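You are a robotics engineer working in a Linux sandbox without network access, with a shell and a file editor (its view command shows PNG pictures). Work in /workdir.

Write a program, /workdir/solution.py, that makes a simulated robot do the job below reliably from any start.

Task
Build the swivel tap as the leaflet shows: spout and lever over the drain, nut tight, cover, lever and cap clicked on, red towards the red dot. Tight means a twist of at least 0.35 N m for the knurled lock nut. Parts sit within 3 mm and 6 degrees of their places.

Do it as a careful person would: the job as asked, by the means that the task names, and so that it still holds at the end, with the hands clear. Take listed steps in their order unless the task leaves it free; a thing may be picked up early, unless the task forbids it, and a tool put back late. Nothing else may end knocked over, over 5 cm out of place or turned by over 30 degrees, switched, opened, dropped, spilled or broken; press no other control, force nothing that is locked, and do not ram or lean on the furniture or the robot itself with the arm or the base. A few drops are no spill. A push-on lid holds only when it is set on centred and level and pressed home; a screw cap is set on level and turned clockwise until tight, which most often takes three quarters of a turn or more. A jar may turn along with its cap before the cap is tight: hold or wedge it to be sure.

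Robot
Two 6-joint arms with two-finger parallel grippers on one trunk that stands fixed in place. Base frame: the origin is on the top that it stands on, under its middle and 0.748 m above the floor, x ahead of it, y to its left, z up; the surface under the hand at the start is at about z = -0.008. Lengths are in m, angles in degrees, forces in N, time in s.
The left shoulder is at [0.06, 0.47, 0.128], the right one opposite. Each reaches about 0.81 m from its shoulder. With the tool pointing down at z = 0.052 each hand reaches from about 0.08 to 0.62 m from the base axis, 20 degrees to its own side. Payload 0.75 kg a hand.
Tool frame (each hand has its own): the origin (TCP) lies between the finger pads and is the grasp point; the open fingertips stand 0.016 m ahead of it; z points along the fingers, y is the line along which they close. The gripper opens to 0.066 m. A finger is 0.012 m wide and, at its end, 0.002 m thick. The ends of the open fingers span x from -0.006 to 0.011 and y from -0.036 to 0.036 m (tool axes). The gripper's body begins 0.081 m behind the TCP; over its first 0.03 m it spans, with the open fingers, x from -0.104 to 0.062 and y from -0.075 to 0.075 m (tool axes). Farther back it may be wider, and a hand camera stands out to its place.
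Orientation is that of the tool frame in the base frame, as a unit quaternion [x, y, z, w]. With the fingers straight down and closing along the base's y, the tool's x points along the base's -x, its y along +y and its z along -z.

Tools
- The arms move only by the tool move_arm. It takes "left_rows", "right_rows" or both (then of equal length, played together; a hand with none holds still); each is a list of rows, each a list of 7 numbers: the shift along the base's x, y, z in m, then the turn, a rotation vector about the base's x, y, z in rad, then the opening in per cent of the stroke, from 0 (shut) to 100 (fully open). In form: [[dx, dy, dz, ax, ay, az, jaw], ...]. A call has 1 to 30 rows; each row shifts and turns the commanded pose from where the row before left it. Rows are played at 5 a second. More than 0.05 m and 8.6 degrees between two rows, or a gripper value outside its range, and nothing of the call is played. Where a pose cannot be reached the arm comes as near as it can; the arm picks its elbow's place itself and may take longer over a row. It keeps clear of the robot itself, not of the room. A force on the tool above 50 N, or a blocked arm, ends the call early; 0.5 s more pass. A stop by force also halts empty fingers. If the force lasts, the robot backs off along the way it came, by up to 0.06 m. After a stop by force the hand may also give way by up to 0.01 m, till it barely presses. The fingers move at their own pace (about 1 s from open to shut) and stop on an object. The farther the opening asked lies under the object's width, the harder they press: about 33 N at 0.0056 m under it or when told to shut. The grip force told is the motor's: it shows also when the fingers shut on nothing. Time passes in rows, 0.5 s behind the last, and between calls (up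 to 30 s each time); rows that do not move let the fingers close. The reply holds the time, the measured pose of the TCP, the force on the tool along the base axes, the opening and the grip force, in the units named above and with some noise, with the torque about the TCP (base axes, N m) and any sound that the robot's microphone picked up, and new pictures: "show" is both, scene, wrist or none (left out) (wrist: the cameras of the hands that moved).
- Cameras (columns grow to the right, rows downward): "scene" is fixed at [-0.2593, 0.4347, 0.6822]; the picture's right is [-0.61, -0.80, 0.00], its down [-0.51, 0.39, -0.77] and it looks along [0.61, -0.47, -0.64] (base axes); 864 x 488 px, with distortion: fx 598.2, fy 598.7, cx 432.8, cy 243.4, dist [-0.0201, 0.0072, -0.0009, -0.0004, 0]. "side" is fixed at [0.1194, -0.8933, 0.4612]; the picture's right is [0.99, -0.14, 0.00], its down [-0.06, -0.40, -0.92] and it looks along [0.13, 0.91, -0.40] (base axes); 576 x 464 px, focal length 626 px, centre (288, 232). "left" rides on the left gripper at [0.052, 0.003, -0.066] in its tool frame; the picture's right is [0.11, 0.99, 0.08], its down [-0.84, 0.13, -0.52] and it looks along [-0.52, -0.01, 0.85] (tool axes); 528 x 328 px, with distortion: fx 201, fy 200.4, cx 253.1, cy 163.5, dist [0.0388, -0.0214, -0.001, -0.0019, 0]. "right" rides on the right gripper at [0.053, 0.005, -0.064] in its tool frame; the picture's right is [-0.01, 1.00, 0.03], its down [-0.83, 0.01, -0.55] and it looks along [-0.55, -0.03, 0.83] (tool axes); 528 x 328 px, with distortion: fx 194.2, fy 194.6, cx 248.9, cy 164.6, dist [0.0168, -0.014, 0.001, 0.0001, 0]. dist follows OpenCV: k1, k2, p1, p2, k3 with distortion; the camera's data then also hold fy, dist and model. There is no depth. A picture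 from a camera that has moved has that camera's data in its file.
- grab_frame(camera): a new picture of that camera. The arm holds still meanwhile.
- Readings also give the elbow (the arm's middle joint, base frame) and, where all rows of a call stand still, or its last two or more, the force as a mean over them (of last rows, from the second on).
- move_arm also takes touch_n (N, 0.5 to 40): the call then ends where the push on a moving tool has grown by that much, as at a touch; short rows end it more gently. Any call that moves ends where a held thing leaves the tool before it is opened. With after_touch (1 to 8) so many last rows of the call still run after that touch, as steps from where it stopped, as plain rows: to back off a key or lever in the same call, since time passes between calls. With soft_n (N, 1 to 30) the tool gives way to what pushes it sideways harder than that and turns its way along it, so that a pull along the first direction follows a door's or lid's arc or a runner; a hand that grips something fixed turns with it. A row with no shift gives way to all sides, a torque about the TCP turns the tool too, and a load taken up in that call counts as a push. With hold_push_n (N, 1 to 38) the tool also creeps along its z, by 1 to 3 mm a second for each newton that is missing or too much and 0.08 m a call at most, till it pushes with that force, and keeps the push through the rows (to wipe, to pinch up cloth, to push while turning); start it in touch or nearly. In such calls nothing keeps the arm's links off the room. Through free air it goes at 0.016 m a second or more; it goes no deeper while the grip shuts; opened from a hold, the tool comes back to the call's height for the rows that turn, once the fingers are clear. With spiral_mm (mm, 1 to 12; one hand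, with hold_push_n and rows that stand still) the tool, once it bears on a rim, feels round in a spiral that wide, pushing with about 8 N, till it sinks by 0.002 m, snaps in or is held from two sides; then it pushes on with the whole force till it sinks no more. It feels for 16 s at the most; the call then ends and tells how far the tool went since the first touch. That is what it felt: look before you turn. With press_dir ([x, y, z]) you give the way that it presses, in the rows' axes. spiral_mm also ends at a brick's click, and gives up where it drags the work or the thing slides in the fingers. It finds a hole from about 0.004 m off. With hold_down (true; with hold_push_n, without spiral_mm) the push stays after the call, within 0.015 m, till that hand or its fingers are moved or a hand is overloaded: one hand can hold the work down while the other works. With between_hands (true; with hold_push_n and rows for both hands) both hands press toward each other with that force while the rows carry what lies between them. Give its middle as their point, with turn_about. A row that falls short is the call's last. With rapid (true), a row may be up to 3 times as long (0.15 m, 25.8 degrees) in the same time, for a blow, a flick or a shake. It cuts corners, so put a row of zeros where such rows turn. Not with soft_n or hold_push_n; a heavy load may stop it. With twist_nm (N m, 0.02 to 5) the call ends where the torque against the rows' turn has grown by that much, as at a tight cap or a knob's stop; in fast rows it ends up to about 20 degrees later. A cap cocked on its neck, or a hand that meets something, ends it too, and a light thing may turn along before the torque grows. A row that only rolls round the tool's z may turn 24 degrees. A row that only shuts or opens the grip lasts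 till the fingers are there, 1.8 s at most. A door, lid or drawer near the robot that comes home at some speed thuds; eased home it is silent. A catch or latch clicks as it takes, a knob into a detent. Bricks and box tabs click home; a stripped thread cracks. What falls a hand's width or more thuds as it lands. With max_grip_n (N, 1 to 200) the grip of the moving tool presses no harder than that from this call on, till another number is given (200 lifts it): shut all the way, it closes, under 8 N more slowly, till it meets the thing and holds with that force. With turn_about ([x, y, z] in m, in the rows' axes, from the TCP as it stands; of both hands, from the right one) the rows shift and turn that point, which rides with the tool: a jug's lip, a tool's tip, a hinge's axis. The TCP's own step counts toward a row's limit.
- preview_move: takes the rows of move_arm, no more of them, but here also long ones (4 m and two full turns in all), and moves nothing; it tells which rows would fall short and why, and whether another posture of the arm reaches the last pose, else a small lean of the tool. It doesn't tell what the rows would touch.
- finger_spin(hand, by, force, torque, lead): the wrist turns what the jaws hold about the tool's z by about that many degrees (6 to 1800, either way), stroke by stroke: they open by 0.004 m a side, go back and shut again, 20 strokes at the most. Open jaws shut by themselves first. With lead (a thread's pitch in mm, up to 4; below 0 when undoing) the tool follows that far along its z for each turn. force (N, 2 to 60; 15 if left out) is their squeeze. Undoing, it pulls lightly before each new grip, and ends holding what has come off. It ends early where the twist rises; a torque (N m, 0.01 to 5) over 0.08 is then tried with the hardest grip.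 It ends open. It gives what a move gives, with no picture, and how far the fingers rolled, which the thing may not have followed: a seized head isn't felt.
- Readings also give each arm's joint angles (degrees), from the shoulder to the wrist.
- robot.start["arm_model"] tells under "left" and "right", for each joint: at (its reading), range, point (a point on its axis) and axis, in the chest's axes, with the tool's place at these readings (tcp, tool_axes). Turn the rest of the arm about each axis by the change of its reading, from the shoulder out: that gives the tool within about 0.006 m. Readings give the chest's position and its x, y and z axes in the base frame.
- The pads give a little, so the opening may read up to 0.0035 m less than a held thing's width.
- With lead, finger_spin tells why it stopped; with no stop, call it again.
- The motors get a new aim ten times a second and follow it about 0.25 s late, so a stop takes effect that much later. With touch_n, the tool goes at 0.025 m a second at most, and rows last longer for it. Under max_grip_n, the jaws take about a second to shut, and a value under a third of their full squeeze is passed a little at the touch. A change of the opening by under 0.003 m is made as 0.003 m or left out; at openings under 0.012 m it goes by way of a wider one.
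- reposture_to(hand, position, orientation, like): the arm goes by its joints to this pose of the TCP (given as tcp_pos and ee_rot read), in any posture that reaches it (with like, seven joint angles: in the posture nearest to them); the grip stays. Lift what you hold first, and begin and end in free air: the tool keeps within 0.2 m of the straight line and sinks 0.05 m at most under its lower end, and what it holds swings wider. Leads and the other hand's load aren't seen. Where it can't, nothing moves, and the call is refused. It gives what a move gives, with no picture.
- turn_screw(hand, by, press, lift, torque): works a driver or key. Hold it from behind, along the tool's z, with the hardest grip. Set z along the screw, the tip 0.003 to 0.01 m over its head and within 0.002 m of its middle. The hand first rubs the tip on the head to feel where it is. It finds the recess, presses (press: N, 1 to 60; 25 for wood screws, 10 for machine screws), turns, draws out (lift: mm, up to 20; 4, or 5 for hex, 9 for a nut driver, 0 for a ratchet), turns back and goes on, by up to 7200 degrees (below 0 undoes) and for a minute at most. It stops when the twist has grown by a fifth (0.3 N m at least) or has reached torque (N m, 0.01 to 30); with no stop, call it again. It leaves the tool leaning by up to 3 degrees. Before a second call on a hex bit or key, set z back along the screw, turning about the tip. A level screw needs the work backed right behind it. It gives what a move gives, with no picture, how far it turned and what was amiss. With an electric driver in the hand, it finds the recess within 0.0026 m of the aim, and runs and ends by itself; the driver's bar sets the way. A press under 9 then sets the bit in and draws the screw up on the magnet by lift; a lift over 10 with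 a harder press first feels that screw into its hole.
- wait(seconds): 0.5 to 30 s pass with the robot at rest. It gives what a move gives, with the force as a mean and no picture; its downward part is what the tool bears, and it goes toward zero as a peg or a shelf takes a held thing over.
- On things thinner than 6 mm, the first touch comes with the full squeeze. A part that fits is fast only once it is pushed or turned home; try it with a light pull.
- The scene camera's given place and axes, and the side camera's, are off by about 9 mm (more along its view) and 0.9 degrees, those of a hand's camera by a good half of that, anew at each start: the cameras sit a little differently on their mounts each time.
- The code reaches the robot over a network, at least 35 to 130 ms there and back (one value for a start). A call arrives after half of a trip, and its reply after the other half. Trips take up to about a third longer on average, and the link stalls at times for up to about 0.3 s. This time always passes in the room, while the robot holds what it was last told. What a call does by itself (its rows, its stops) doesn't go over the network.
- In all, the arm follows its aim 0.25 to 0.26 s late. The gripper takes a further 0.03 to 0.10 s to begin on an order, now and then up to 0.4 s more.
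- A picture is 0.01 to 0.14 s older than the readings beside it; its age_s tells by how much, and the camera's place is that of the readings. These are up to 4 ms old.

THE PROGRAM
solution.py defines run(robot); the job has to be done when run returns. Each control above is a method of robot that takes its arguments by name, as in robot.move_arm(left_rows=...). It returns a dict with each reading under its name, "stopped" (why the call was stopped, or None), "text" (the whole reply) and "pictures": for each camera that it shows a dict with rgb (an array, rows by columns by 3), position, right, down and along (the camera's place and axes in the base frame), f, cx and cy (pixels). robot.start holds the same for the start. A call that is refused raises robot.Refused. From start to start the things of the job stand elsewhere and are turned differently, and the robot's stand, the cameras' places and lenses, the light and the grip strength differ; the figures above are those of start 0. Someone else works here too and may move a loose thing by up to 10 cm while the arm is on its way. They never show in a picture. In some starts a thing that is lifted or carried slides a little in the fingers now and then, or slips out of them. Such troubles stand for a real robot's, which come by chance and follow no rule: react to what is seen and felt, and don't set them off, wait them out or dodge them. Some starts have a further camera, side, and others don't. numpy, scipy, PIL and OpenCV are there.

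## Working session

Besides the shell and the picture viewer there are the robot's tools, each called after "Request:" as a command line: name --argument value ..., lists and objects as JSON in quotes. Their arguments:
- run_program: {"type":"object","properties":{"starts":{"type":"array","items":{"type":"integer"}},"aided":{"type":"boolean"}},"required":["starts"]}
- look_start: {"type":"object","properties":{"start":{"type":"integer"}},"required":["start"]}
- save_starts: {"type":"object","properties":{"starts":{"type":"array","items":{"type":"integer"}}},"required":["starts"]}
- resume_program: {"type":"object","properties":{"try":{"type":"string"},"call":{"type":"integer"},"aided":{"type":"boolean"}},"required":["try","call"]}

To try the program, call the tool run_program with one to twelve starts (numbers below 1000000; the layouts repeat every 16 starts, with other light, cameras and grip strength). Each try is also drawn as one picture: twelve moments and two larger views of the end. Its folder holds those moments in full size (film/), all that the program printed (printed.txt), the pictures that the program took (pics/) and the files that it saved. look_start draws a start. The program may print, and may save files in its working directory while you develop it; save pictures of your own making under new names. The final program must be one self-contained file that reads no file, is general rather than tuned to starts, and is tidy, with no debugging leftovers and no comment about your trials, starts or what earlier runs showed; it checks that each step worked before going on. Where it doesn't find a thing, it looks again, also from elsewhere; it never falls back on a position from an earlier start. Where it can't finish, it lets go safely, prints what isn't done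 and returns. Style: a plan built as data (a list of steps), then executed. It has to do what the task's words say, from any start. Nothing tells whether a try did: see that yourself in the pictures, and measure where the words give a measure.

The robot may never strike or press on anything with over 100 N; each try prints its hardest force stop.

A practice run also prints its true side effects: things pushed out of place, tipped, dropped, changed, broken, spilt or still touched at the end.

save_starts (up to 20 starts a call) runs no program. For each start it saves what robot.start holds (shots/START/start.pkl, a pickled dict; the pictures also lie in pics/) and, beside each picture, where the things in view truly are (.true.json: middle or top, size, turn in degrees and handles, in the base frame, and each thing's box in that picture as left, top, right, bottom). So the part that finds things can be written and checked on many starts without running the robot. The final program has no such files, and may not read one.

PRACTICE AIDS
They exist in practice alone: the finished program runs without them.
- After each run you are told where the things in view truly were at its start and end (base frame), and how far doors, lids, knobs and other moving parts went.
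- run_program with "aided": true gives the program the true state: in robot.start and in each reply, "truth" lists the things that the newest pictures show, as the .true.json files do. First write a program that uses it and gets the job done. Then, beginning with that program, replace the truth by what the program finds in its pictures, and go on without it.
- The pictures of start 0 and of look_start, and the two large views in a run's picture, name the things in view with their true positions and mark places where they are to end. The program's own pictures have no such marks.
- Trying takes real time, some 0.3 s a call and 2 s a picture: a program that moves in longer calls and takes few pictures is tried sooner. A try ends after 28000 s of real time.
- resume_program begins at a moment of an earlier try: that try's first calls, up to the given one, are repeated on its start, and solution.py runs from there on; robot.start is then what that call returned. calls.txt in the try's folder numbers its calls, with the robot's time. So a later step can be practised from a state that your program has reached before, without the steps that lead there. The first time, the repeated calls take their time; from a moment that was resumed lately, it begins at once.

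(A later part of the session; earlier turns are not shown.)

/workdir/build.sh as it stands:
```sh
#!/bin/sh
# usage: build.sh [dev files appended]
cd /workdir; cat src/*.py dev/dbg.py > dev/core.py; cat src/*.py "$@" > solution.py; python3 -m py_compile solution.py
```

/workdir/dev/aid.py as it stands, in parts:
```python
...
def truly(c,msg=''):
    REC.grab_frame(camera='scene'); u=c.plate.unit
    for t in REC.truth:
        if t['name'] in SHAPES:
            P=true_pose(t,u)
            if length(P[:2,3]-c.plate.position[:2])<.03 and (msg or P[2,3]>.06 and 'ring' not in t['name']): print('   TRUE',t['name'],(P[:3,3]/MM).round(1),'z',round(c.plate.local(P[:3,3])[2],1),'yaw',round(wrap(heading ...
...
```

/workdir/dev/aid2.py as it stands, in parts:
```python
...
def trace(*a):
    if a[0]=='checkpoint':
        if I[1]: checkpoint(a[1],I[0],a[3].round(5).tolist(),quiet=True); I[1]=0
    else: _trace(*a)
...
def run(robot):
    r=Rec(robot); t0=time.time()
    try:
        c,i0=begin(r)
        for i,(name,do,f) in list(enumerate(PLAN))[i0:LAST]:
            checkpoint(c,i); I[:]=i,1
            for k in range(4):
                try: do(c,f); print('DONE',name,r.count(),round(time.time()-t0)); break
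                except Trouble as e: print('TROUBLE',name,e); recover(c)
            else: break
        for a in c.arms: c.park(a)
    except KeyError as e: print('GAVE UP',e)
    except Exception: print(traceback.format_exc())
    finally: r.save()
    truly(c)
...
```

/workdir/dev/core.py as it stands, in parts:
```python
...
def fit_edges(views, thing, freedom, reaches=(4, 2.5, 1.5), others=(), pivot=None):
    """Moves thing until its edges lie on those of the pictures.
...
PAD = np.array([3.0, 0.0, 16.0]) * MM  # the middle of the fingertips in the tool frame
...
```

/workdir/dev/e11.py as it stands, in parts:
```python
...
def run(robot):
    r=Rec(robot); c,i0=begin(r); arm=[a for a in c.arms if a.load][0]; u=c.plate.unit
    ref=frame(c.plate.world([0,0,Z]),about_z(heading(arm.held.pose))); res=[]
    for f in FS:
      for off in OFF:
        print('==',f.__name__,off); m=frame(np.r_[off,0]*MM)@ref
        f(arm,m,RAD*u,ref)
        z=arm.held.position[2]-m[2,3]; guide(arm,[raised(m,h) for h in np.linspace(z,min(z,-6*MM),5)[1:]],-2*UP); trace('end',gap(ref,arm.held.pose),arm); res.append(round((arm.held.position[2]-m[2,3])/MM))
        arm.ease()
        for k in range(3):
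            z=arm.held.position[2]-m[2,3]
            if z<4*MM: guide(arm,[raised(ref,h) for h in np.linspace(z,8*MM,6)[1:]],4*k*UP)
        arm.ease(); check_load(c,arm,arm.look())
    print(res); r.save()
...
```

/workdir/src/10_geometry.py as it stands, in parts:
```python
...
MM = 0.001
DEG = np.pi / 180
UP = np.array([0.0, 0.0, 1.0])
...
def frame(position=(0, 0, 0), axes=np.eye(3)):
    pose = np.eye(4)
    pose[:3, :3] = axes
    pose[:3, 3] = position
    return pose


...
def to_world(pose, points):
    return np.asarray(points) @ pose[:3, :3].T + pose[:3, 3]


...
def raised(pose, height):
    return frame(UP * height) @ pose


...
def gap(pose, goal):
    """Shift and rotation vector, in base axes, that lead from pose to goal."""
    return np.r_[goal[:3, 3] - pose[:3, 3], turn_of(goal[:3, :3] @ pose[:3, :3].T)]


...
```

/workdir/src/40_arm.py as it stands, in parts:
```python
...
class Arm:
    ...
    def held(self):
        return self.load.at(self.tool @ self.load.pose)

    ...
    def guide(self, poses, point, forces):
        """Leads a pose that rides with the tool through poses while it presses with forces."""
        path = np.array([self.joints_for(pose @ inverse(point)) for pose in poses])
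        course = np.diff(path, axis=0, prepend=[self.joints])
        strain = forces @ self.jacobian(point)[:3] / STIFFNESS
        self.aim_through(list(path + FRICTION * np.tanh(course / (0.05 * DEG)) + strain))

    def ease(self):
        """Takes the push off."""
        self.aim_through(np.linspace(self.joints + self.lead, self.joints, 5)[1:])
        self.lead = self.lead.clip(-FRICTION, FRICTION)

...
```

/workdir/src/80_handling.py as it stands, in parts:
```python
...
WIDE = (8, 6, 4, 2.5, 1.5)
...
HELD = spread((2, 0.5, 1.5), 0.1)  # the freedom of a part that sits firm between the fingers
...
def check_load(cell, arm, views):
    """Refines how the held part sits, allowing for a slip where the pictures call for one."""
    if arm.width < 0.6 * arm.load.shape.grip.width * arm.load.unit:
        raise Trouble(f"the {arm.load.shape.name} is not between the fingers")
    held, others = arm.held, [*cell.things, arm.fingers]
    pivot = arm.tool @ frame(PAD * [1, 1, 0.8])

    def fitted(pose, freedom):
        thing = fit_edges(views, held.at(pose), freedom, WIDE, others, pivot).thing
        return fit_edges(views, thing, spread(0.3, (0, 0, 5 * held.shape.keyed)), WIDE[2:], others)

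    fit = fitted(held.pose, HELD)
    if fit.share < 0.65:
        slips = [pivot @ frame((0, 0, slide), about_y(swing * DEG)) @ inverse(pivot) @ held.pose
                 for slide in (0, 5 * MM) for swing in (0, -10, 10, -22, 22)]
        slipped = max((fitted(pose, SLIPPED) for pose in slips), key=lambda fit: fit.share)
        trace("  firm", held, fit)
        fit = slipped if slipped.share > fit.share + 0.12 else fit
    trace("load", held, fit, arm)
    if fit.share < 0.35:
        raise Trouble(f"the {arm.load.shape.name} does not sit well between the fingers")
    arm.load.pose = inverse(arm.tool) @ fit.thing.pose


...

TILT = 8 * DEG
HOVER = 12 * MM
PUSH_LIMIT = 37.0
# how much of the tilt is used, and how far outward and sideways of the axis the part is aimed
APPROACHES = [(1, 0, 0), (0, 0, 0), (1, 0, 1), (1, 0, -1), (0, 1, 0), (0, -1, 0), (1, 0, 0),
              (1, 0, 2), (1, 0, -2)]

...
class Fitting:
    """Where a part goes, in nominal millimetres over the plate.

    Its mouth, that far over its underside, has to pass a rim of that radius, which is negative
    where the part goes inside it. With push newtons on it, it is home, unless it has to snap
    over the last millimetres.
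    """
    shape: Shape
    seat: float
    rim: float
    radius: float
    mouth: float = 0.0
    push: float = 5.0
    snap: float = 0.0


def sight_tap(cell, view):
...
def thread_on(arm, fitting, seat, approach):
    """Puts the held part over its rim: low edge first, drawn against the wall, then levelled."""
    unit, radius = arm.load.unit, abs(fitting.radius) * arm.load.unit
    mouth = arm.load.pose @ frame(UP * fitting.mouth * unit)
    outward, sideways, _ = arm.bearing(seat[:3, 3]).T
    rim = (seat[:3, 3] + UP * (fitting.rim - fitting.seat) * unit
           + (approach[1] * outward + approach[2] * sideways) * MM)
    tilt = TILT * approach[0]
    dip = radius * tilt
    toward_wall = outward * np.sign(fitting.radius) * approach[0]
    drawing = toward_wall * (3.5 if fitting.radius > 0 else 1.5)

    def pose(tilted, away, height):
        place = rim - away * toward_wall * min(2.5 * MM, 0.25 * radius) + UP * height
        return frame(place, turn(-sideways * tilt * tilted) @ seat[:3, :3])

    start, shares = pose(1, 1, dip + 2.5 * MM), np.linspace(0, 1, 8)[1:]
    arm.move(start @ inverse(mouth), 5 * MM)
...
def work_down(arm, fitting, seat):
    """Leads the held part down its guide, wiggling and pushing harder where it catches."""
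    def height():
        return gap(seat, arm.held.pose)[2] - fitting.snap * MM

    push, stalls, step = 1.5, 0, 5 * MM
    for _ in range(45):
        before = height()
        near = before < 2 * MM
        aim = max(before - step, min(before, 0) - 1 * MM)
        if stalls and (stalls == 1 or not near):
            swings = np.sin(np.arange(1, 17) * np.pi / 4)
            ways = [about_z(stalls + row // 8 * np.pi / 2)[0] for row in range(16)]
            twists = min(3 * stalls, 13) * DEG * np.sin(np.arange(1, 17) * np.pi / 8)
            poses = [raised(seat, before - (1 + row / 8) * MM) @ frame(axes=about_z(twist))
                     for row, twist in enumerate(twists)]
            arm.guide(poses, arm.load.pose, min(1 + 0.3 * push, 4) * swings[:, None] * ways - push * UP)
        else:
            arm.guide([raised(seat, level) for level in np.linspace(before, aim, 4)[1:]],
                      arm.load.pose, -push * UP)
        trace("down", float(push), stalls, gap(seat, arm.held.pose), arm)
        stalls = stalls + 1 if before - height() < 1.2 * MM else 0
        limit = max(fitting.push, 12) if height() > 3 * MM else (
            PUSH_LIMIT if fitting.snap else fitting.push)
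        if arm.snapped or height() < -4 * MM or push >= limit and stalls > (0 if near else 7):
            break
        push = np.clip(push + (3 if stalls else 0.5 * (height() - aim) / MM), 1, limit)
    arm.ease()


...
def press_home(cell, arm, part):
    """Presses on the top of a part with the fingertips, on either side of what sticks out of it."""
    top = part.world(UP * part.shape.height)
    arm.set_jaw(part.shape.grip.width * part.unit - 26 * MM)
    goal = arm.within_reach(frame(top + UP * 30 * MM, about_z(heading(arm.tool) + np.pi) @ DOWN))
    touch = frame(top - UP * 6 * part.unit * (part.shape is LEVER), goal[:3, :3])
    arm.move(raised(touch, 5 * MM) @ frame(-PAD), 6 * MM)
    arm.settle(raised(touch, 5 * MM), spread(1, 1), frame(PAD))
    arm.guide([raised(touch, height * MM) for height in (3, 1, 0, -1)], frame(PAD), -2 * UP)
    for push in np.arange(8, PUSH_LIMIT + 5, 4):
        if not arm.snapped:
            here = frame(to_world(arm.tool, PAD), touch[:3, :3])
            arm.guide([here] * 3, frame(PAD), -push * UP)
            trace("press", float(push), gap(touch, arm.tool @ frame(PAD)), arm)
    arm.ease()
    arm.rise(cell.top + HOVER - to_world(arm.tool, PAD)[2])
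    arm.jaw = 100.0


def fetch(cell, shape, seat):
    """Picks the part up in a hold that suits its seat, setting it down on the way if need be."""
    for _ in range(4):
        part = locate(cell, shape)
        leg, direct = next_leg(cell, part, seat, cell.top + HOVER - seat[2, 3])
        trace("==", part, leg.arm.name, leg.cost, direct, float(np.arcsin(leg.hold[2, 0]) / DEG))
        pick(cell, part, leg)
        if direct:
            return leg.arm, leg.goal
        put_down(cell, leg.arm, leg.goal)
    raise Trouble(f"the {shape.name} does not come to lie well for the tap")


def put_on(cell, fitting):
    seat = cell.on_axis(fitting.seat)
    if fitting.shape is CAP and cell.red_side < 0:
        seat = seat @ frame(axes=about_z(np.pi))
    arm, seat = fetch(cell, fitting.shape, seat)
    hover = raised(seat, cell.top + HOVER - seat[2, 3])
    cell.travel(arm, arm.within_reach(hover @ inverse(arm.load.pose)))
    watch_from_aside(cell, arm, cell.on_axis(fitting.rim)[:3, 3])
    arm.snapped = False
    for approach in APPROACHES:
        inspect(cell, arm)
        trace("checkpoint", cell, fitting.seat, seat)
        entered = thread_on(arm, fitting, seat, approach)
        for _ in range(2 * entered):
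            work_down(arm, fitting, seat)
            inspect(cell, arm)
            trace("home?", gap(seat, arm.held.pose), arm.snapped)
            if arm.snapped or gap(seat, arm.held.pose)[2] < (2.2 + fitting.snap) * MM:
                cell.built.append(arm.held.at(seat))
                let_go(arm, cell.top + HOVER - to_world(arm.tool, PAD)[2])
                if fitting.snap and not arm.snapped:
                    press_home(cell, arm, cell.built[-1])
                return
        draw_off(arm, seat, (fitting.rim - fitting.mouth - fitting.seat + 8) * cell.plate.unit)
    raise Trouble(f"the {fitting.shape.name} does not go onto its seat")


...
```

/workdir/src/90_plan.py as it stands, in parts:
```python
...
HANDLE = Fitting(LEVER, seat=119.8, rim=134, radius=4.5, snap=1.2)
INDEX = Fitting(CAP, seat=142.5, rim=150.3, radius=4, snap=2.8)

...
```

View /workdir/pics/m.png

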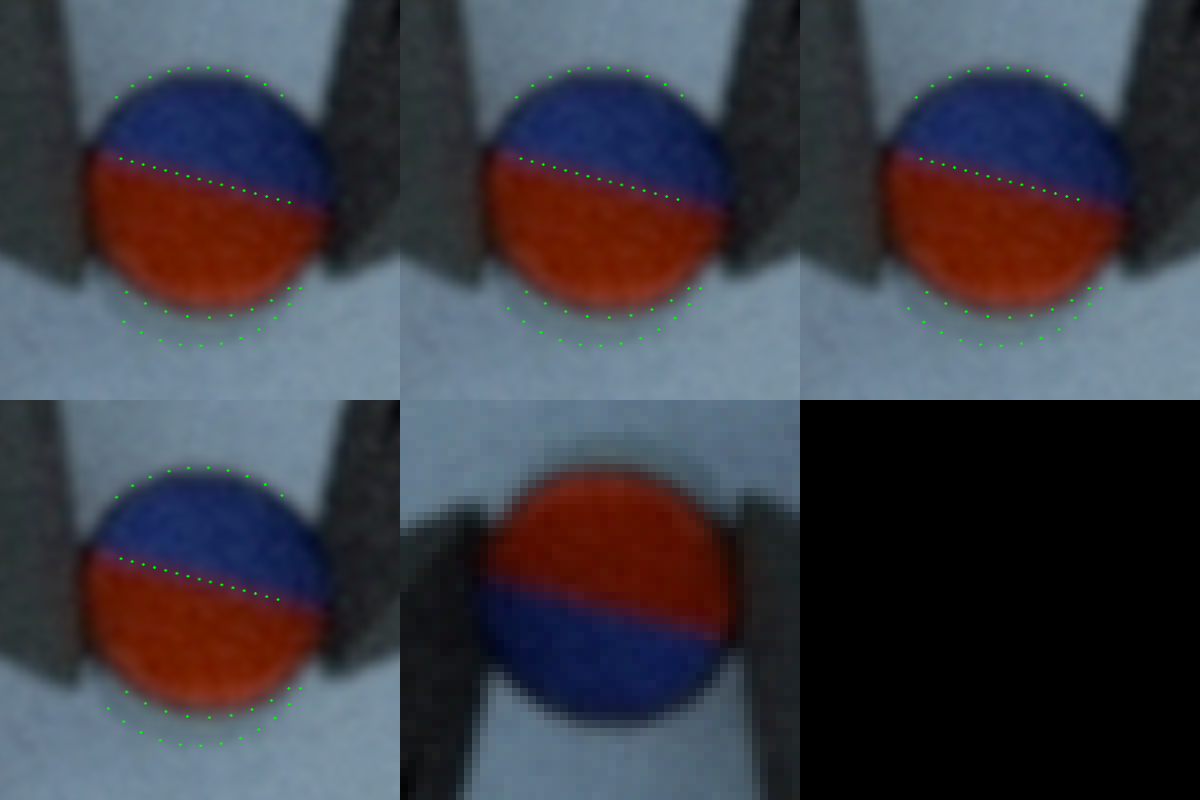

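```bash
cd /workdir && python3 - <<'E'
p='src/80_handling.py'; s=open(p).read()
s=s.replace('''        push = np.clip(push + (3 if stalls else 0.5 * (height() - aim) / MM), 1, limit)
    arm.ease()
''','''        push = np.clip(push + (3 if stalls else 0.5 * (height() - aim) / MM), 1, limit)
    arm.guide([arm.held.pose] * 4, arm.load.pose, np.outer(np.linspace(push, 2, 5)[1:], -UP))
''')
s=s.replace("                if fitting.snap and not arm.snapped:\n","                if fitting.snap:\n")
s=s.replace('''    for push in np.arange(8, PUSH_LIMIT + 5, 4):
        if not arm.snapped:
            here = frame(to_world(arm.tool, PAD), touch[:3, :3])
            arm.guide([here] * 3, frame(PAD), -push * UP)
            trace("press", float(push), gap(touch, arm.tool @ frame(PAD)), arm)
''','''    for push in np.linspace(8, PUSH_LIMIT + 3, 6):
        arm.guide([raised(touch, to_world(arm.tool, PAD)[2] - touch[2, 3])] * 3, frame(PAD), -push * UP)
        trace("press", float(push), gap(touch, arm.tool @ frame(PAD)), arm)
''')
s=s.replace("    snap: float = 0.0\n","    snap: float = 0.0\n    tilt: float = 8 * DEG\n").replace("TILT = 8 * DEG\n","")
s=s.replace('''    tilt = TILT * approach[0]
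''','''    tilt = fitting.tilt * approach[0]
''').replace("np.sign(fitting.radius) * approach[0]","np.sign(fitting.radius * tilt)")
s=s.replace('''APPROACHES = [(1, 0, 0), (0, 0, 0), (1, 0, 1), (1, 0, -1), (0, 1, 0), (0, -1, 0), (1, 0, 0),
              (1, 0, 2), (1, 0, -2)]''','''APPROACHES = [(1, 0, 0), (0, 0, 0), (1, 0, 1), (1, 0, -1), (0, 1, 0), (0, -1, 0)]''')
s=s.replace('''    if fit.share < 0.65:
        slips''','''    own = fit_edges([view for view in views if view.arm is arm], held, HELD, WIDE, others, pivot)
    trace("  own", held, own)
    if own.share < 0.6 or fit.share < 0.45:
        slips''')
open(p,'w').write(s)
p='src/90_plan.py'; s=open(p).read()
s=s.replace("seat=142.5, rim=150.3, radius=4, snap=2.8","seat=143.2, rim=151, radius=4, snap=2.2, tilt=0")
open(p,'w').write(s)
p='dev/aid2.py'; s=open(p).read()
s=s.replace("round(time.time()-t0)); break","round(time.time()-t0)); truly(c,1); break").replace("range(4)","range(3)")
open(p,'w').write(s)
E
./build.sh dev/dbg.py dev/aid.py dev/aid2.py
```

```text
(no output)
```

Request:
run_program --starts '[0,1,2,3]' --aided true

```text
start 0: the program ran to its end; ended at 434 s after 212 calls; force stops 0; side effects: none; picture: runs/032_start0/film.png
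truly, at the start (base frame, m): slide ring middle [0.326, 0.245, -0.004], turned 76.0 degrees; chrome spout middle [0.47, 0.144, 0.013], turned -174.0 degrees; slide ring middle [0.191, 0.221, -0.004], turned 60.0 degrees; tap cartridge middle [0.197, -0.017, 0.024], turned 19.0 degrees; knurled lock nut middle [0.23, -0.279, 0.0], turned -34.0 degrees; dome cover middle [0.325, -0.37, 0.005], turned 65.0 degrees; tap lever middle [0.403, -0.095, 0.007], turned -150.0 degrees; index cap middle [0.371, -0.249, -0.003], turned -52.0 degrees; leaflet middle [0.64, 0.093, 0.131], turned -81.0 degrees
truly, at the end (base frame, m): slide ring middle [0.381, 0.233, -0.004], turned 76.0 degrees; chrome spout middle [0.328, 0.051, 0.069], turned -80.0 degrees; slide ring middle [0.385, 0.062, 0.044], turned -80.0 degrees; tap cartridge middle [0.197, -0.017, 0.024], turned 19.0 degrees; knurled lock nut middle [0.23, -0.279, 0.0], turned -34.0 degrees; dome cover middle [0.325, -0.37, 0.005], turned 65.0 degrees; tap lever middle [0.403, -0.095, 0.007], turned -150.0 degrees; index cap middle [0.371, -0.249, -0.003], turned -52.0 degrees; plumbing toolbox lid middle [0.579, 0.573, 0.155], turned to -0.0 degrees (shut 0.0, open 105.0); plumbing toolbox middle [0.58, 0.573, 0.052], turned -78.0 degrees
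truly, parts that move: plumbing toolbox lid turns from 0 (shut) to 105 (open) degrees: -0 at the start, -0 to -0 on the way, -0 at the end
33 F[ 2. -3. -0.]
[148] down 4.48 0 [-0.4 0.5 37.6 | -0.1 -0.2 -0.1] l w55.7 g33 F[ 3. -4.  0.]
[149] down 4.44 0 [-0.4 0.5 32.4 | 0.0 -0.1 -0.2] l w55.7 g33 F[ 2. -2.  1.]
[150] down 4.34 0 [-0.1 0.2 32.4 | -0.2 -0.3 0.3] l w55.7 g34 F[ 0. -4.  9.]
[151] down 7.34 1 [-0.4 -0.0 25.3 | 0.0 -0.1 -0.0] l w55.7 g33 F[ 3. -1. -6.]
[152] down 6.3 0 [-0.2 0.1 20.8 | -0.2 -0.3 -0.1] l w55.7 g33 F[ 3. -4. -0.]
[153] down 6.55 0 [-0.0 -0.1 16.1 | -0.3 -0.5 -0.2] l w55.7 g33 F[ 5. -7.  0.]
[154] down 6.69 0 [0.2 -0.1 12.8 | -0.4 -0.5 -0.1] l w55.7 g33 F[ 4. -5.  3.]
[155] down 7.54 0 [0.0 -0.0 7.3 | -0.3 -0.4 -0.2] l w55.7 g33 F[ 4. -7.  0.]
[156] down 7.3 0 [-0.1 -0.1 1.5 | -0.2 -0.3 -0.1] l w55.7 g33 F[ 5. -8. -0.]
[157] down 5 0 [-0.2 0.1 0.5 | -0.2 -0.3 0.0] l w55.7 g33 F[ 3. -7.  6.]
[159] tap left plate [-0.8 -0.4 1.5 | -0.0 0.0 0.0] 0.81/85 lean 0.0 
[160] tap right plate [0.0 -0.0 0.2 | 0.0 -0.0 0.0] 0.98/85 lean 0.0 
[160]   own spout [-0.7 0.1 0.2 | 0.1 -0.0 -0.0] 0.76/55 lean 0.6 true-est [ 6. -3. -4.] yaw -0 tilt 2
[160] load spout [-0.1 0.2 -0.1 | 0.0 -0.2 0.3] 0.67/122 lean 0.8 true-est [ 6. -4. -4.] yaw -1 tilt 2 l w55.7 g33 F[ 6. -9. -1.]
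[160] home? [0.8 0.4 -0.6 | -0.3 -0.7 0.5] False
DONE slide the spout on, over the drain 162 248
   TRUE chrome spout [385.4  61.1  45. ] z 40.2 yaw 0 tilt 2
   TRUE slide ring [385.  62.  40.] z 35.5 yaw 0 tilt 0
checkpoint 163 2
FOUND {'name': 'slide ring', 'centre': [0.381, 0.233, -0.004], 'size': [0.058, 0.058, 0.009], 'yaw': 76.0, 'tilt': 0, 'foot_top_z': [-0.008, 0.0]}
[170] == slide ring left 0.912 True 0
[173] measure slide ring [-0.7 2.0 -0.8 | -0.0 0.0 -0.0] 0.30/182 lean 0.0 true-est [ 1. -2.  2.] yaw 0 tilt 0
TROUBLE slide the second ring on the slide ring is not where it was seen
FOUND {'name': 'slide ring', 'centre': [0.381, 0.233, -0.004], 'size': [0.058, 0.058, 0.009], 'yaw': 76.0, 'tilt': 0, 'foot_top_z': [-0.008, 0.0]}
[185] == slide ring left 0.912 True 0
[188] measure slide ring [-0.6 1.4 -0.9 | 0.0 0.0 -0.0] 0.28/182 lean 0.0 true-est [ 1. -1.  2.] yaw 0 tilt 0
TROUBLE slide the second ring on the slide ring is not where it was seen
FOUND {'name': 'slide ring', 'centre': [0.381, 0.233, -0.004], 'size': [0.058, 0.058, 0.009], 'yaw': 76.0, 'tilt': 0, 'foot_top_z': [-0.008, 0.0]}
[200] == slide ring left 0.912 True 0
[203] measure slide ring [-0.3 1.3 -0.0 | -0.0 -0.0 -0.0] 0.30/182 lean 0.0 true-est [ 0. -1.  1.] yaw 0 tilt 0
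TROUBLE slide the second ring on the slide ring is not where it was seen

start 1: the program ran to its end; ended at 388 s after 172 calls; force stops 0; side effects: none; picture: runs/032_start1/film.png
truly, at the start (base frame, m): slide ring middle [0.295, 0.434, -0.002], turned 24.0 degrees; chrome spout middle [0.385, -0.091, 0.014], turned 172.0 degrees; slide ring middle [0.068, 0.179, -0.002], turned 104.0 degrees; tap cartridge middle [0.311, 0.25, 0.025], turned -107.0 degrees; knurled lock nut middle [0.23, -0.33, 0.001], turned 120.0 degrees; dome cover middle [0.113, -0.305, 0.006], turned -176.0 degrees; tap lever middle [0.438, 0.23, 0.008], turned -57.0 degrees; index cap middle [0.205, -0.036, -0.002], turned 56.0 degrees; plumbing toolbox lid middle [0.711, 0.508, 0.172], turned to -0.0 degrees (shut 0.0, open 105.0); duct tape middle [0.566, -0.433, 0.019], turned -115.0 degrees; plumbing toolbox middle [0.712, 0.508, 0.059], turned -96.0 degrees
truly, at the end (base frame, m): slide ring middle [0.378, 0.443, -0.002], turned 26.0 degrees; chrome spout middle [0.109, 0.232, 0.017], turned 126.0 degrees; slide ring middle [0.37, 0.08, 0.044], turned -68.0 degrees; tap cartridge middle [0.311, 0.25, 0.025], turned -107.0 degrees; knurled lock nut middle [0.23, -0.33, 0.001], turned 120.0 degrees; dome cover middle [0.113, -0.305, 0.006], turned -176.0 degrees; tap lever middle [0.438, 0.23, 0.008], turned -57.0 degrees; index cap middle [0.205, -0.036, -0.002], turned 56.0 degrees; duct tape middle [0.566, -0.433, 0.019], turned -115.0 degrees
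truly, parts that move: plumbing toolbox lid turns from 0 (shut) to 105 (open) degrees: -0 at the start, -0 to -0 on the way, -0 at the end
.0 true-est [-1. -0.  1.] yaw 1 tilt 0
[135] closed [-0.7 -0.1 0.3 | 0.0 0.1 0.0] r w56.0 g34 F[-2. -1. -1.]
[137]   own spout [-0.2 -1.6 0.0 | -0.2 0.1 -0.1] 0.36/138 lean 1.5 true-est [ -0.   1. -16.] yaw 1 tilt 7
[137]   firm spout [-0.2 -1.9 0.1 | -0.2 0.1 -0.2] 0.38/137 lean 1.5 true-est [ -0.   2. -16.] yaw 1 tilt 7
[137] load spout [-0.4 -2.5 0.6 | -5.4 0.8 0.7] 0.81/143 lean 6.6 true-est [ -0.   2. -17.] yaw 1 tilt 7 r w56.0 g33 F[ 1.  1. -4.]
[140]   own spout [1.0 0.5 -0.1 | -0.0 0.0 -0.1] 0.26/144 lean 9.4 true-est [  46.  -42. -104.] yaw 0 tilt 90
[140]   firm spout [0.8 0.5 -0.2 | -0.0 0.1 -0.8] 0.32/145 lean 9.4 true-est [  46.  -42. -104.] yaw 1 tilt 90
[140] load spout [2.7 -1.4 -1.3 | -5.9 -20.5 -4.6] 0.45/146 lean 21.4 true-est [  44.  -40. -103.] yaw 5 tilt 90 r w58.9 g33 F[ 2.  4. 33.]
   [142]>> stops so far: 1 | stopped in row 4 (right hand): the arm was blocked (hand on something outside); the commanded pose is now the measured one
TROUBLE slide the spout on, over the drain stopped in row 4 (right hand): the arm was blocked (hand on something outside); the commanded pose is now the measured one
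   [143]>> stops so far: 1
   [144]>> stops so far: 1
   [145]>> stops so far: 1
   [146]>> stops so far: 1
   [147]>> stops so far: 1
   [148]>> stops so far: 1
[149]   own spout [0.3 1.7 -1.8 | 0.0 -0.0 0.0] 0.32/133 lean 0.8 true-est [-75. -19. -36.] yaw -12 tilt 89
[149]   firm spout [0.3 1.8 -1.8 | 0.1 -0.1 5.8] 0.33/135 lean 0.8 true-est [-75. -19. -36.] yaw -18 tilt 89
[149] load spout [0.1 1.2 -3.6 | -10.9 6.1 0.2] 0.48/25 lean 12.1 true-est [-75. -19. -34.] yaw -12 tilt 89 r w50.6 g27 F[-0.  5. -0.]
   [150]>> stops so far: 1
   [151]>> stops so far: 1
   [152]>> stops so far: 1
   [153]>> stops so far: 1
   [154]>> stops so far: 1
   [155]>> stops so far: 1
   [156]>> stops so far: 1
[156] == spout left 0.992 True 0
   [157]>> stops so far: 1
   [158]>> stops so far: 1
   [159]>> stops so far: 1
[160] measure spout [-0.2 -0.6 0.8 | -0.0 -0.0 0.0] 0.23/128 lean 0.0 true-est [-87. -11. -12.] yaw -24 tilt 90
TROUBLE slide the spout on, over the drain the spout is not where it was seen
   [161]>> stops so far: 1
   [162]>> stops so far: 1
   [163]>> stops so far: 1
   [164]>> stops so far: 1
   [165]>> stops so far: 1
   [166]>> stops so far: 1
   [167]>> stops so far: 1
FOUND {'name': 'chrome spout', 'centre': [0.109, 0.232, 0.017], 'size': [0.056, 0.169, 0.042], 'yaw': 126.0, 'tilt': 90, 'foot_top_z': [-0.019, 0.052]}
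GAVE UP 'tipped'

start 2: the program ran to its end; ended at 1149 s after 638 calls; force stops 0; side effects: none; picture: runs/032_start2/film.png
truly, at the start (base frame, m): slide ring middle [0.333, 0.157, -0.005], turned -50.0 degrees; chrome spout middle [0.425, 0.273, 0.01], turned 180.0 degrees; slide ring middle [0.112, 0.246, -0.005], turned 78.0 degrees; tap cartridge middle [0.407, -0.126, 0.02], turned -31.0 degrees; knurled lock nut middle [0.265, -0.295, -0.002], turned -82.0 degrees; dome cover middle [0.116, -0.216, 0.003], turned 13.0 degrees; tap lever middle [0.272, -0.116, 0.005], turned 155.0 degrees; index cap middle [0.237, -0.415, -0.004], turned -105.0 degrees; leaflet middle [0.601, -0.066, 0.121], turned -95.0 degrees
truly, at the end (base frame, m): slide ring middle [0.351, -0.021, 0.038], turned -148.0 degrees; chrome spout middle [0.3, -0.01, 0.061], turned -102.0 degrees; slide ring middle [0.35, -0.021, 0.085], turned -149.0 degrees; tap cartridge middle [0.349, -0.021, 0.1], turned -100.0 degrees; knurled lock nut middle [0.351, -0.022, 0.101], turned 129.0 degrees; dome cover middle [0.351, -0.022, 0.101], turned -146.0 degrees; tap lever middle [0.321, -0.015, 0.129], turned -103.0 degrees; index cap middle [0.351, -0.022, 0.143], turned -102.0 degrees; duct tape middle [0.489, -0.56, 0.014], turned -136.0 degrees; plumbing toolbox lid middle [0.683, 0.385, 0.166], turned to -0.0 degrees (shut 0.0, open 105.0)
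truly, parts that move: plumbing toolbox lid turns from 0 (shut) to 105 (open) degrees: -0 at the start, -0 to -0 on the way, -0 at the end
0.1 -0.0 0.1] r w17.2 g31 F[4. 7. 2.]
[602] down 1.5 0 [0.5 0.6 2.1 | 0.5 -0.1 0.0] r w17.2 g32 F[4. 5. 8.]
[603] down 4.5 1 [0.3 0.6 2.1 | 0.6 -0.4 0.0] r w17.2 g31 F[-3. -4.  5.]
[604] down 7.5 2 [0.2 0.4 2.1 | 0.4 -0.3 0.0] r w17.2 g31 F[-1. -2.  8.]
[605] down 10.5 3 [0.2 0.3 2.0 | 0.4 -0.3 0.0] r w17.2 g31 F[ 1.  2. 12.]
[606] down 13.5 4 [0.1 0.3 2.0 | 0.4 -0.3 0.0] r w17.2 g31 F[ 3.  7. 16.]
[607] down 16.5 5 [-0.1 0.2 2.0 | 0.5 -0.3 0.0] r w17.2 g30 F[ 3.  5. 18.]
[608] down 19.5 6 [-0.2 -0.0 1.9 | 0.6 -0.4 0.0] r w17.2 g31 F[ 4.  6. 21.]
[609] down 22.5 7 [-0.2 -0.3 1.9 | 0.5 -0.2 0.0] r w17.2 g31 F[ 1.  2. 22.]
[610] down 25.5 8 [-0.2 -0.4 1.8 | 0.5 -0.2 0.0] r w17.2 g31 F[-3. -4. 21.]
   [611]>> heard: snap
[611] down 28.5 9 [0.0 0.1 0.2 | 0.3 -0.2 0.0] r w17.2 g31 F[ 2.  4. 26.]
[613] tap left plate [-0.0 -0.1 -0.1 | 0.0 0.0 0.0] 1.00/60 lean 0.0 
[614] tap right plate [0.0 0.2 0.5 | 0.0 0.0 0.0] 0.97/34 lean 0.0 
[614]   own cap [-0.3 -1.3 -1.3 | -0.0 -0.0 -0.0] 0.80/51 lean 0.5 true-est [-3.  2.  2.] yaw 0 tilt 1
[614] load cap [-0.4 -0.3 0.2 | 0.0 0.0 -0.5] 0.60/100 lean 0.6 true-est [-3.  1.  0.] yaw 1 tilt 1 r w17.2 g31 F[3. 4. 6.]
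[614] home? [-0.3 -0.2 -0.1 | 0.5 -0.2 -0.5] True
[626] press 8 [-1.4 -1.2 -0.8 | -0.2 0.2 -0.1] r w0.0 g23 F[-5. -6. -1.]
[627] press 14.4 [-1.5 -1.2 -1.0 | -0.4 0.4 -0.2] r w0.0 g23 F[-1. -2.  9.]
[628] press 20.8 [-1.5 -1.2 -0.9 | -0.2 0.4 -0.2] r w0.0 g23 F[ 2.  3. 14.]
[629] press 27.2 [-1.6 -1.2 -1.0 | -0.3 0.3 -0.2] r w0.0 g23 F[ 1.  1. 21.]
[630] press 33.6 [-1.6 -1.2 -1.1 | -0.3 0.3 -0.2] r w0.0 g23 F[ 4.  8. 30.]
[631] press 40 [-1.5 -1.3 -1.0 | -0.2 0.1 -0.2] r w0.0 g23 F[ 0.  2. 35.]
DONE put the cap on, red towards the red dot 633 984
   TRUE slide ring [351. -21.  35.] z 37.2 yaw -46 tilt 0
   TRUE chrome spout [351.4 -20.9  41. ] z 43.4 yaw 0 tilt 1
   TRUE slide ring [350. -21.  81.] z 84.6 yaw -47 tilt 0
   TRUE tap cartridge [350.7 -21.3  71. ] z 74.3 yaw 2 tilt 0
   TRUE knurled lock nut [351. -22.  93.] z 97.0 yaw -129 tilt 0
   TRUE dome cover [351. -22.  89.] z 92.9 yaw -44 tilt 0
   TRUE tap lever [350.9 -21.9 116. ] z 120.7 yaw -1 tilt 0
   TRUE index cap [351. -22. 138.] z 143.4 yaw 0 tilt 0
   TRUE tap cartridge [350.7 -21.3  71. ] z 74.3 yaw 2 tilt 0
   TRUE knurled lock nut [351. -22.  93.] z 97.0 yaw -129 tilt 0
   TRUE dome cover [351. -22.  89.] z 92.9 yaw -44 tilt 0
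   TRUE tap lever [350.9 -21.9 116. ] z 120.7 yaw -1 tilt 0
   TRUE index cap [351. -22. 138.] z 143.4 yaw 0 tilt 0

start 3: the program ran to its end; ended at 350 s after 157 calls; force stops 0; side effects: none; picture: runs/032_start3/film.png
truly, at the start (base frame, m): slide ring middle [0.087, 0.131, -0.003], turned -87.0 degrees; chrome spout middle [0.255, 0.269, 0.015], turned 82.0 degrees; slide ring middle [0.122, 0.328, -0.003], turned 150.0 degrees; tap cartridge middle [0.085, 0.048, 0.025], turned 111.0 degrees; knurled lock nut middle [0.096, -0.2, 0.001], turned 50.0 degrees; dome cover middle [0.297, -0.337, 0.006], turned -138.0 degrees; tap lever middle [0.233, -0.233, 0.008], turned 33.0 degrees; index cap middle [0.166, -0.314, -0.002], turned 146.0 degrees; leaflet middle [0.549, -0.109, 0.131], turned -81.0 degrees; plumbing toolbox lid middle [0.616, 0.42, 0.171], turned to -0.0 degrees (shut 0.0, open 105.0)
truly, at the end (base frame, m): 
truly, parts that move: plumbing toolbox lid turns from 0 (shut) to 105 (open) degrees: -0 at the start, -0 to -0 on the way, -0 at the end
[ 1. -4.  2.]
[95] down 1.68 0 [-0.4 0.8 45.8 | -0.4 -0.2 0.0] l w57.3 g33 F[ 0. -1.  1.]
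[96] down 2.83 0 [-0.1 1.1 42.7 | -0.2 -0.1 0.0] l w57.3 g32 F[-1. -2.  2.]
[97] down 3.78 0 [-0.0 1.1 40.6 | -0.3 -0.2 -0.1] l w57.3 g33 F[-1.  3.  3.]
[98] down 5.22 0 [-0.1 0.7 39.8 | -0.5 -0.2 0.1] l w57.3 g33 F[ 3. -4. 11.]
[99] down 8.22 1 [-0.4 0.6 33.0 | 0.1 0.1 0.0] l w57.3 g33 F[ 1. -2. -3.]
[100] down 7.34 0 [-0.4 0.4 26.0 | -0.1 0.1 0.1] l w57.3 g33 F[ 1. -2.  2.]
[101] down 6.34 0 [-0.2 0.3 19.3 | -0.0 -0.1 -0.3] l w57.3 g33 F[ 2. -4.  3.]
[102] down 5.48 0 [-0.6 0.4 13.9 | -0.1 0.0 -0.1] l w57.3 g33 F[ 1. -4.  3.]
[103] down 5.29 0 [-0.4 0.5 7.8 | -0.1 0.0 -0.1] l w57.3 g33 F[ 3. -4.  2.]
[104] down 4.74 0 [-0.5 0.7 1.0 | -0.1 0.0 -0.1] l w57.3 g32 F[-1.  2.  1.]
[105] down 3.83 0 [-0.4 0.6 0.7 | 0.0 -0.0 -0.0] l w57.3 g32 F[ 1. -4.  6.]
[106] down 5 1 [0.3 0.5 -0.8 | -0.1 -0.3 -0.2] l w57.3 g33 F[ 2. -2.  1.]
[107] down 5 0 [0.2 0.5 -0.8 | -0.2 -0.2 -0.2] l w57.3 g33 F[ 2. -6.  8.]
[109] tap left plate [0.2 0.3 0.3 | 0.0 -0.0 0.0] 0.88/166 lean 0.0 
[110] tap right plate [0.0 -0.1 0.2 | 0.0 0.0 -0.0] 0.91/181 lean 0.0 
[110]   own slide ring [0.0 0.1 0.8 | 0.0 0.1 -0.0] 0.71/84 lean 0.4 true-est [ 1.  3. -0.] yaw -0 tilt 0
[110] load slide ring [-0.0 0.1 0.8 | 0.0 0.1 -0.0] 0.77/137 lean 0.4 true-est [ 1.  3. -0.] yaw -0 tilt 0 l w57.3 g33 F[ 1. -4.  1.]
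[110] home? [0.3 0.5 0.1 | -0.3 -0.3 -0.3] False
DONE slide the first ring onto the body 112 174
   TRUE slide ring [317. -16.  42.] z 35.8 yaw 90 tilt 0
checkpoint 113 1
[113] == spout left 1.94 True -10
[118] measure spout [-0.7 3.7 0.9 | 0.0 0.0 -4.5] 0.18/136 lean 0.0 true-est [ 2. -1. -0.] yaw 5 tilt 0
TROUBLE slide the spout on, over the drain the spout is not where it was seen
FOUND {'name': 'chrome spout', 'centre': [0.255, 0.269, 0.015], 'size': [0.058, 0.175, 0.043], 'yaw': 82.0, 'tilt': 0, 'foot_top_z': [-0.007, 0.036]}
[130] == spout left 1.94 True -10
[133] measure spout [-2.7 3.2 -0.9 | 0.0 0.0 0.0] 0.14/138 lean 0.0 true-est [ 3. -3.  2.] yaw -0 tilt 0
TROUBLE slide the spout on, over the drain the spout is not where it was seen
FOUND {'name': 'chrome spout', 'centre': [0.255, 0.269, 0.015], 'size': [0.058, 0.175, 0.043], 'yaw': 82.0, 'tilt': 0, 'foot_top_z': [-0.007, 0.036]}
[145] == spout left 1.94 True -10
[148] measure spout [-2.3 2.5 0.2 | 0.0 0.0 -3.0] 0.19/137 lean 0.0 true-est [ 2. -3.  1.] yaw 3 tilt 0
TROUBLE slide the spout on, over the drain the spout is not where it was seen
```

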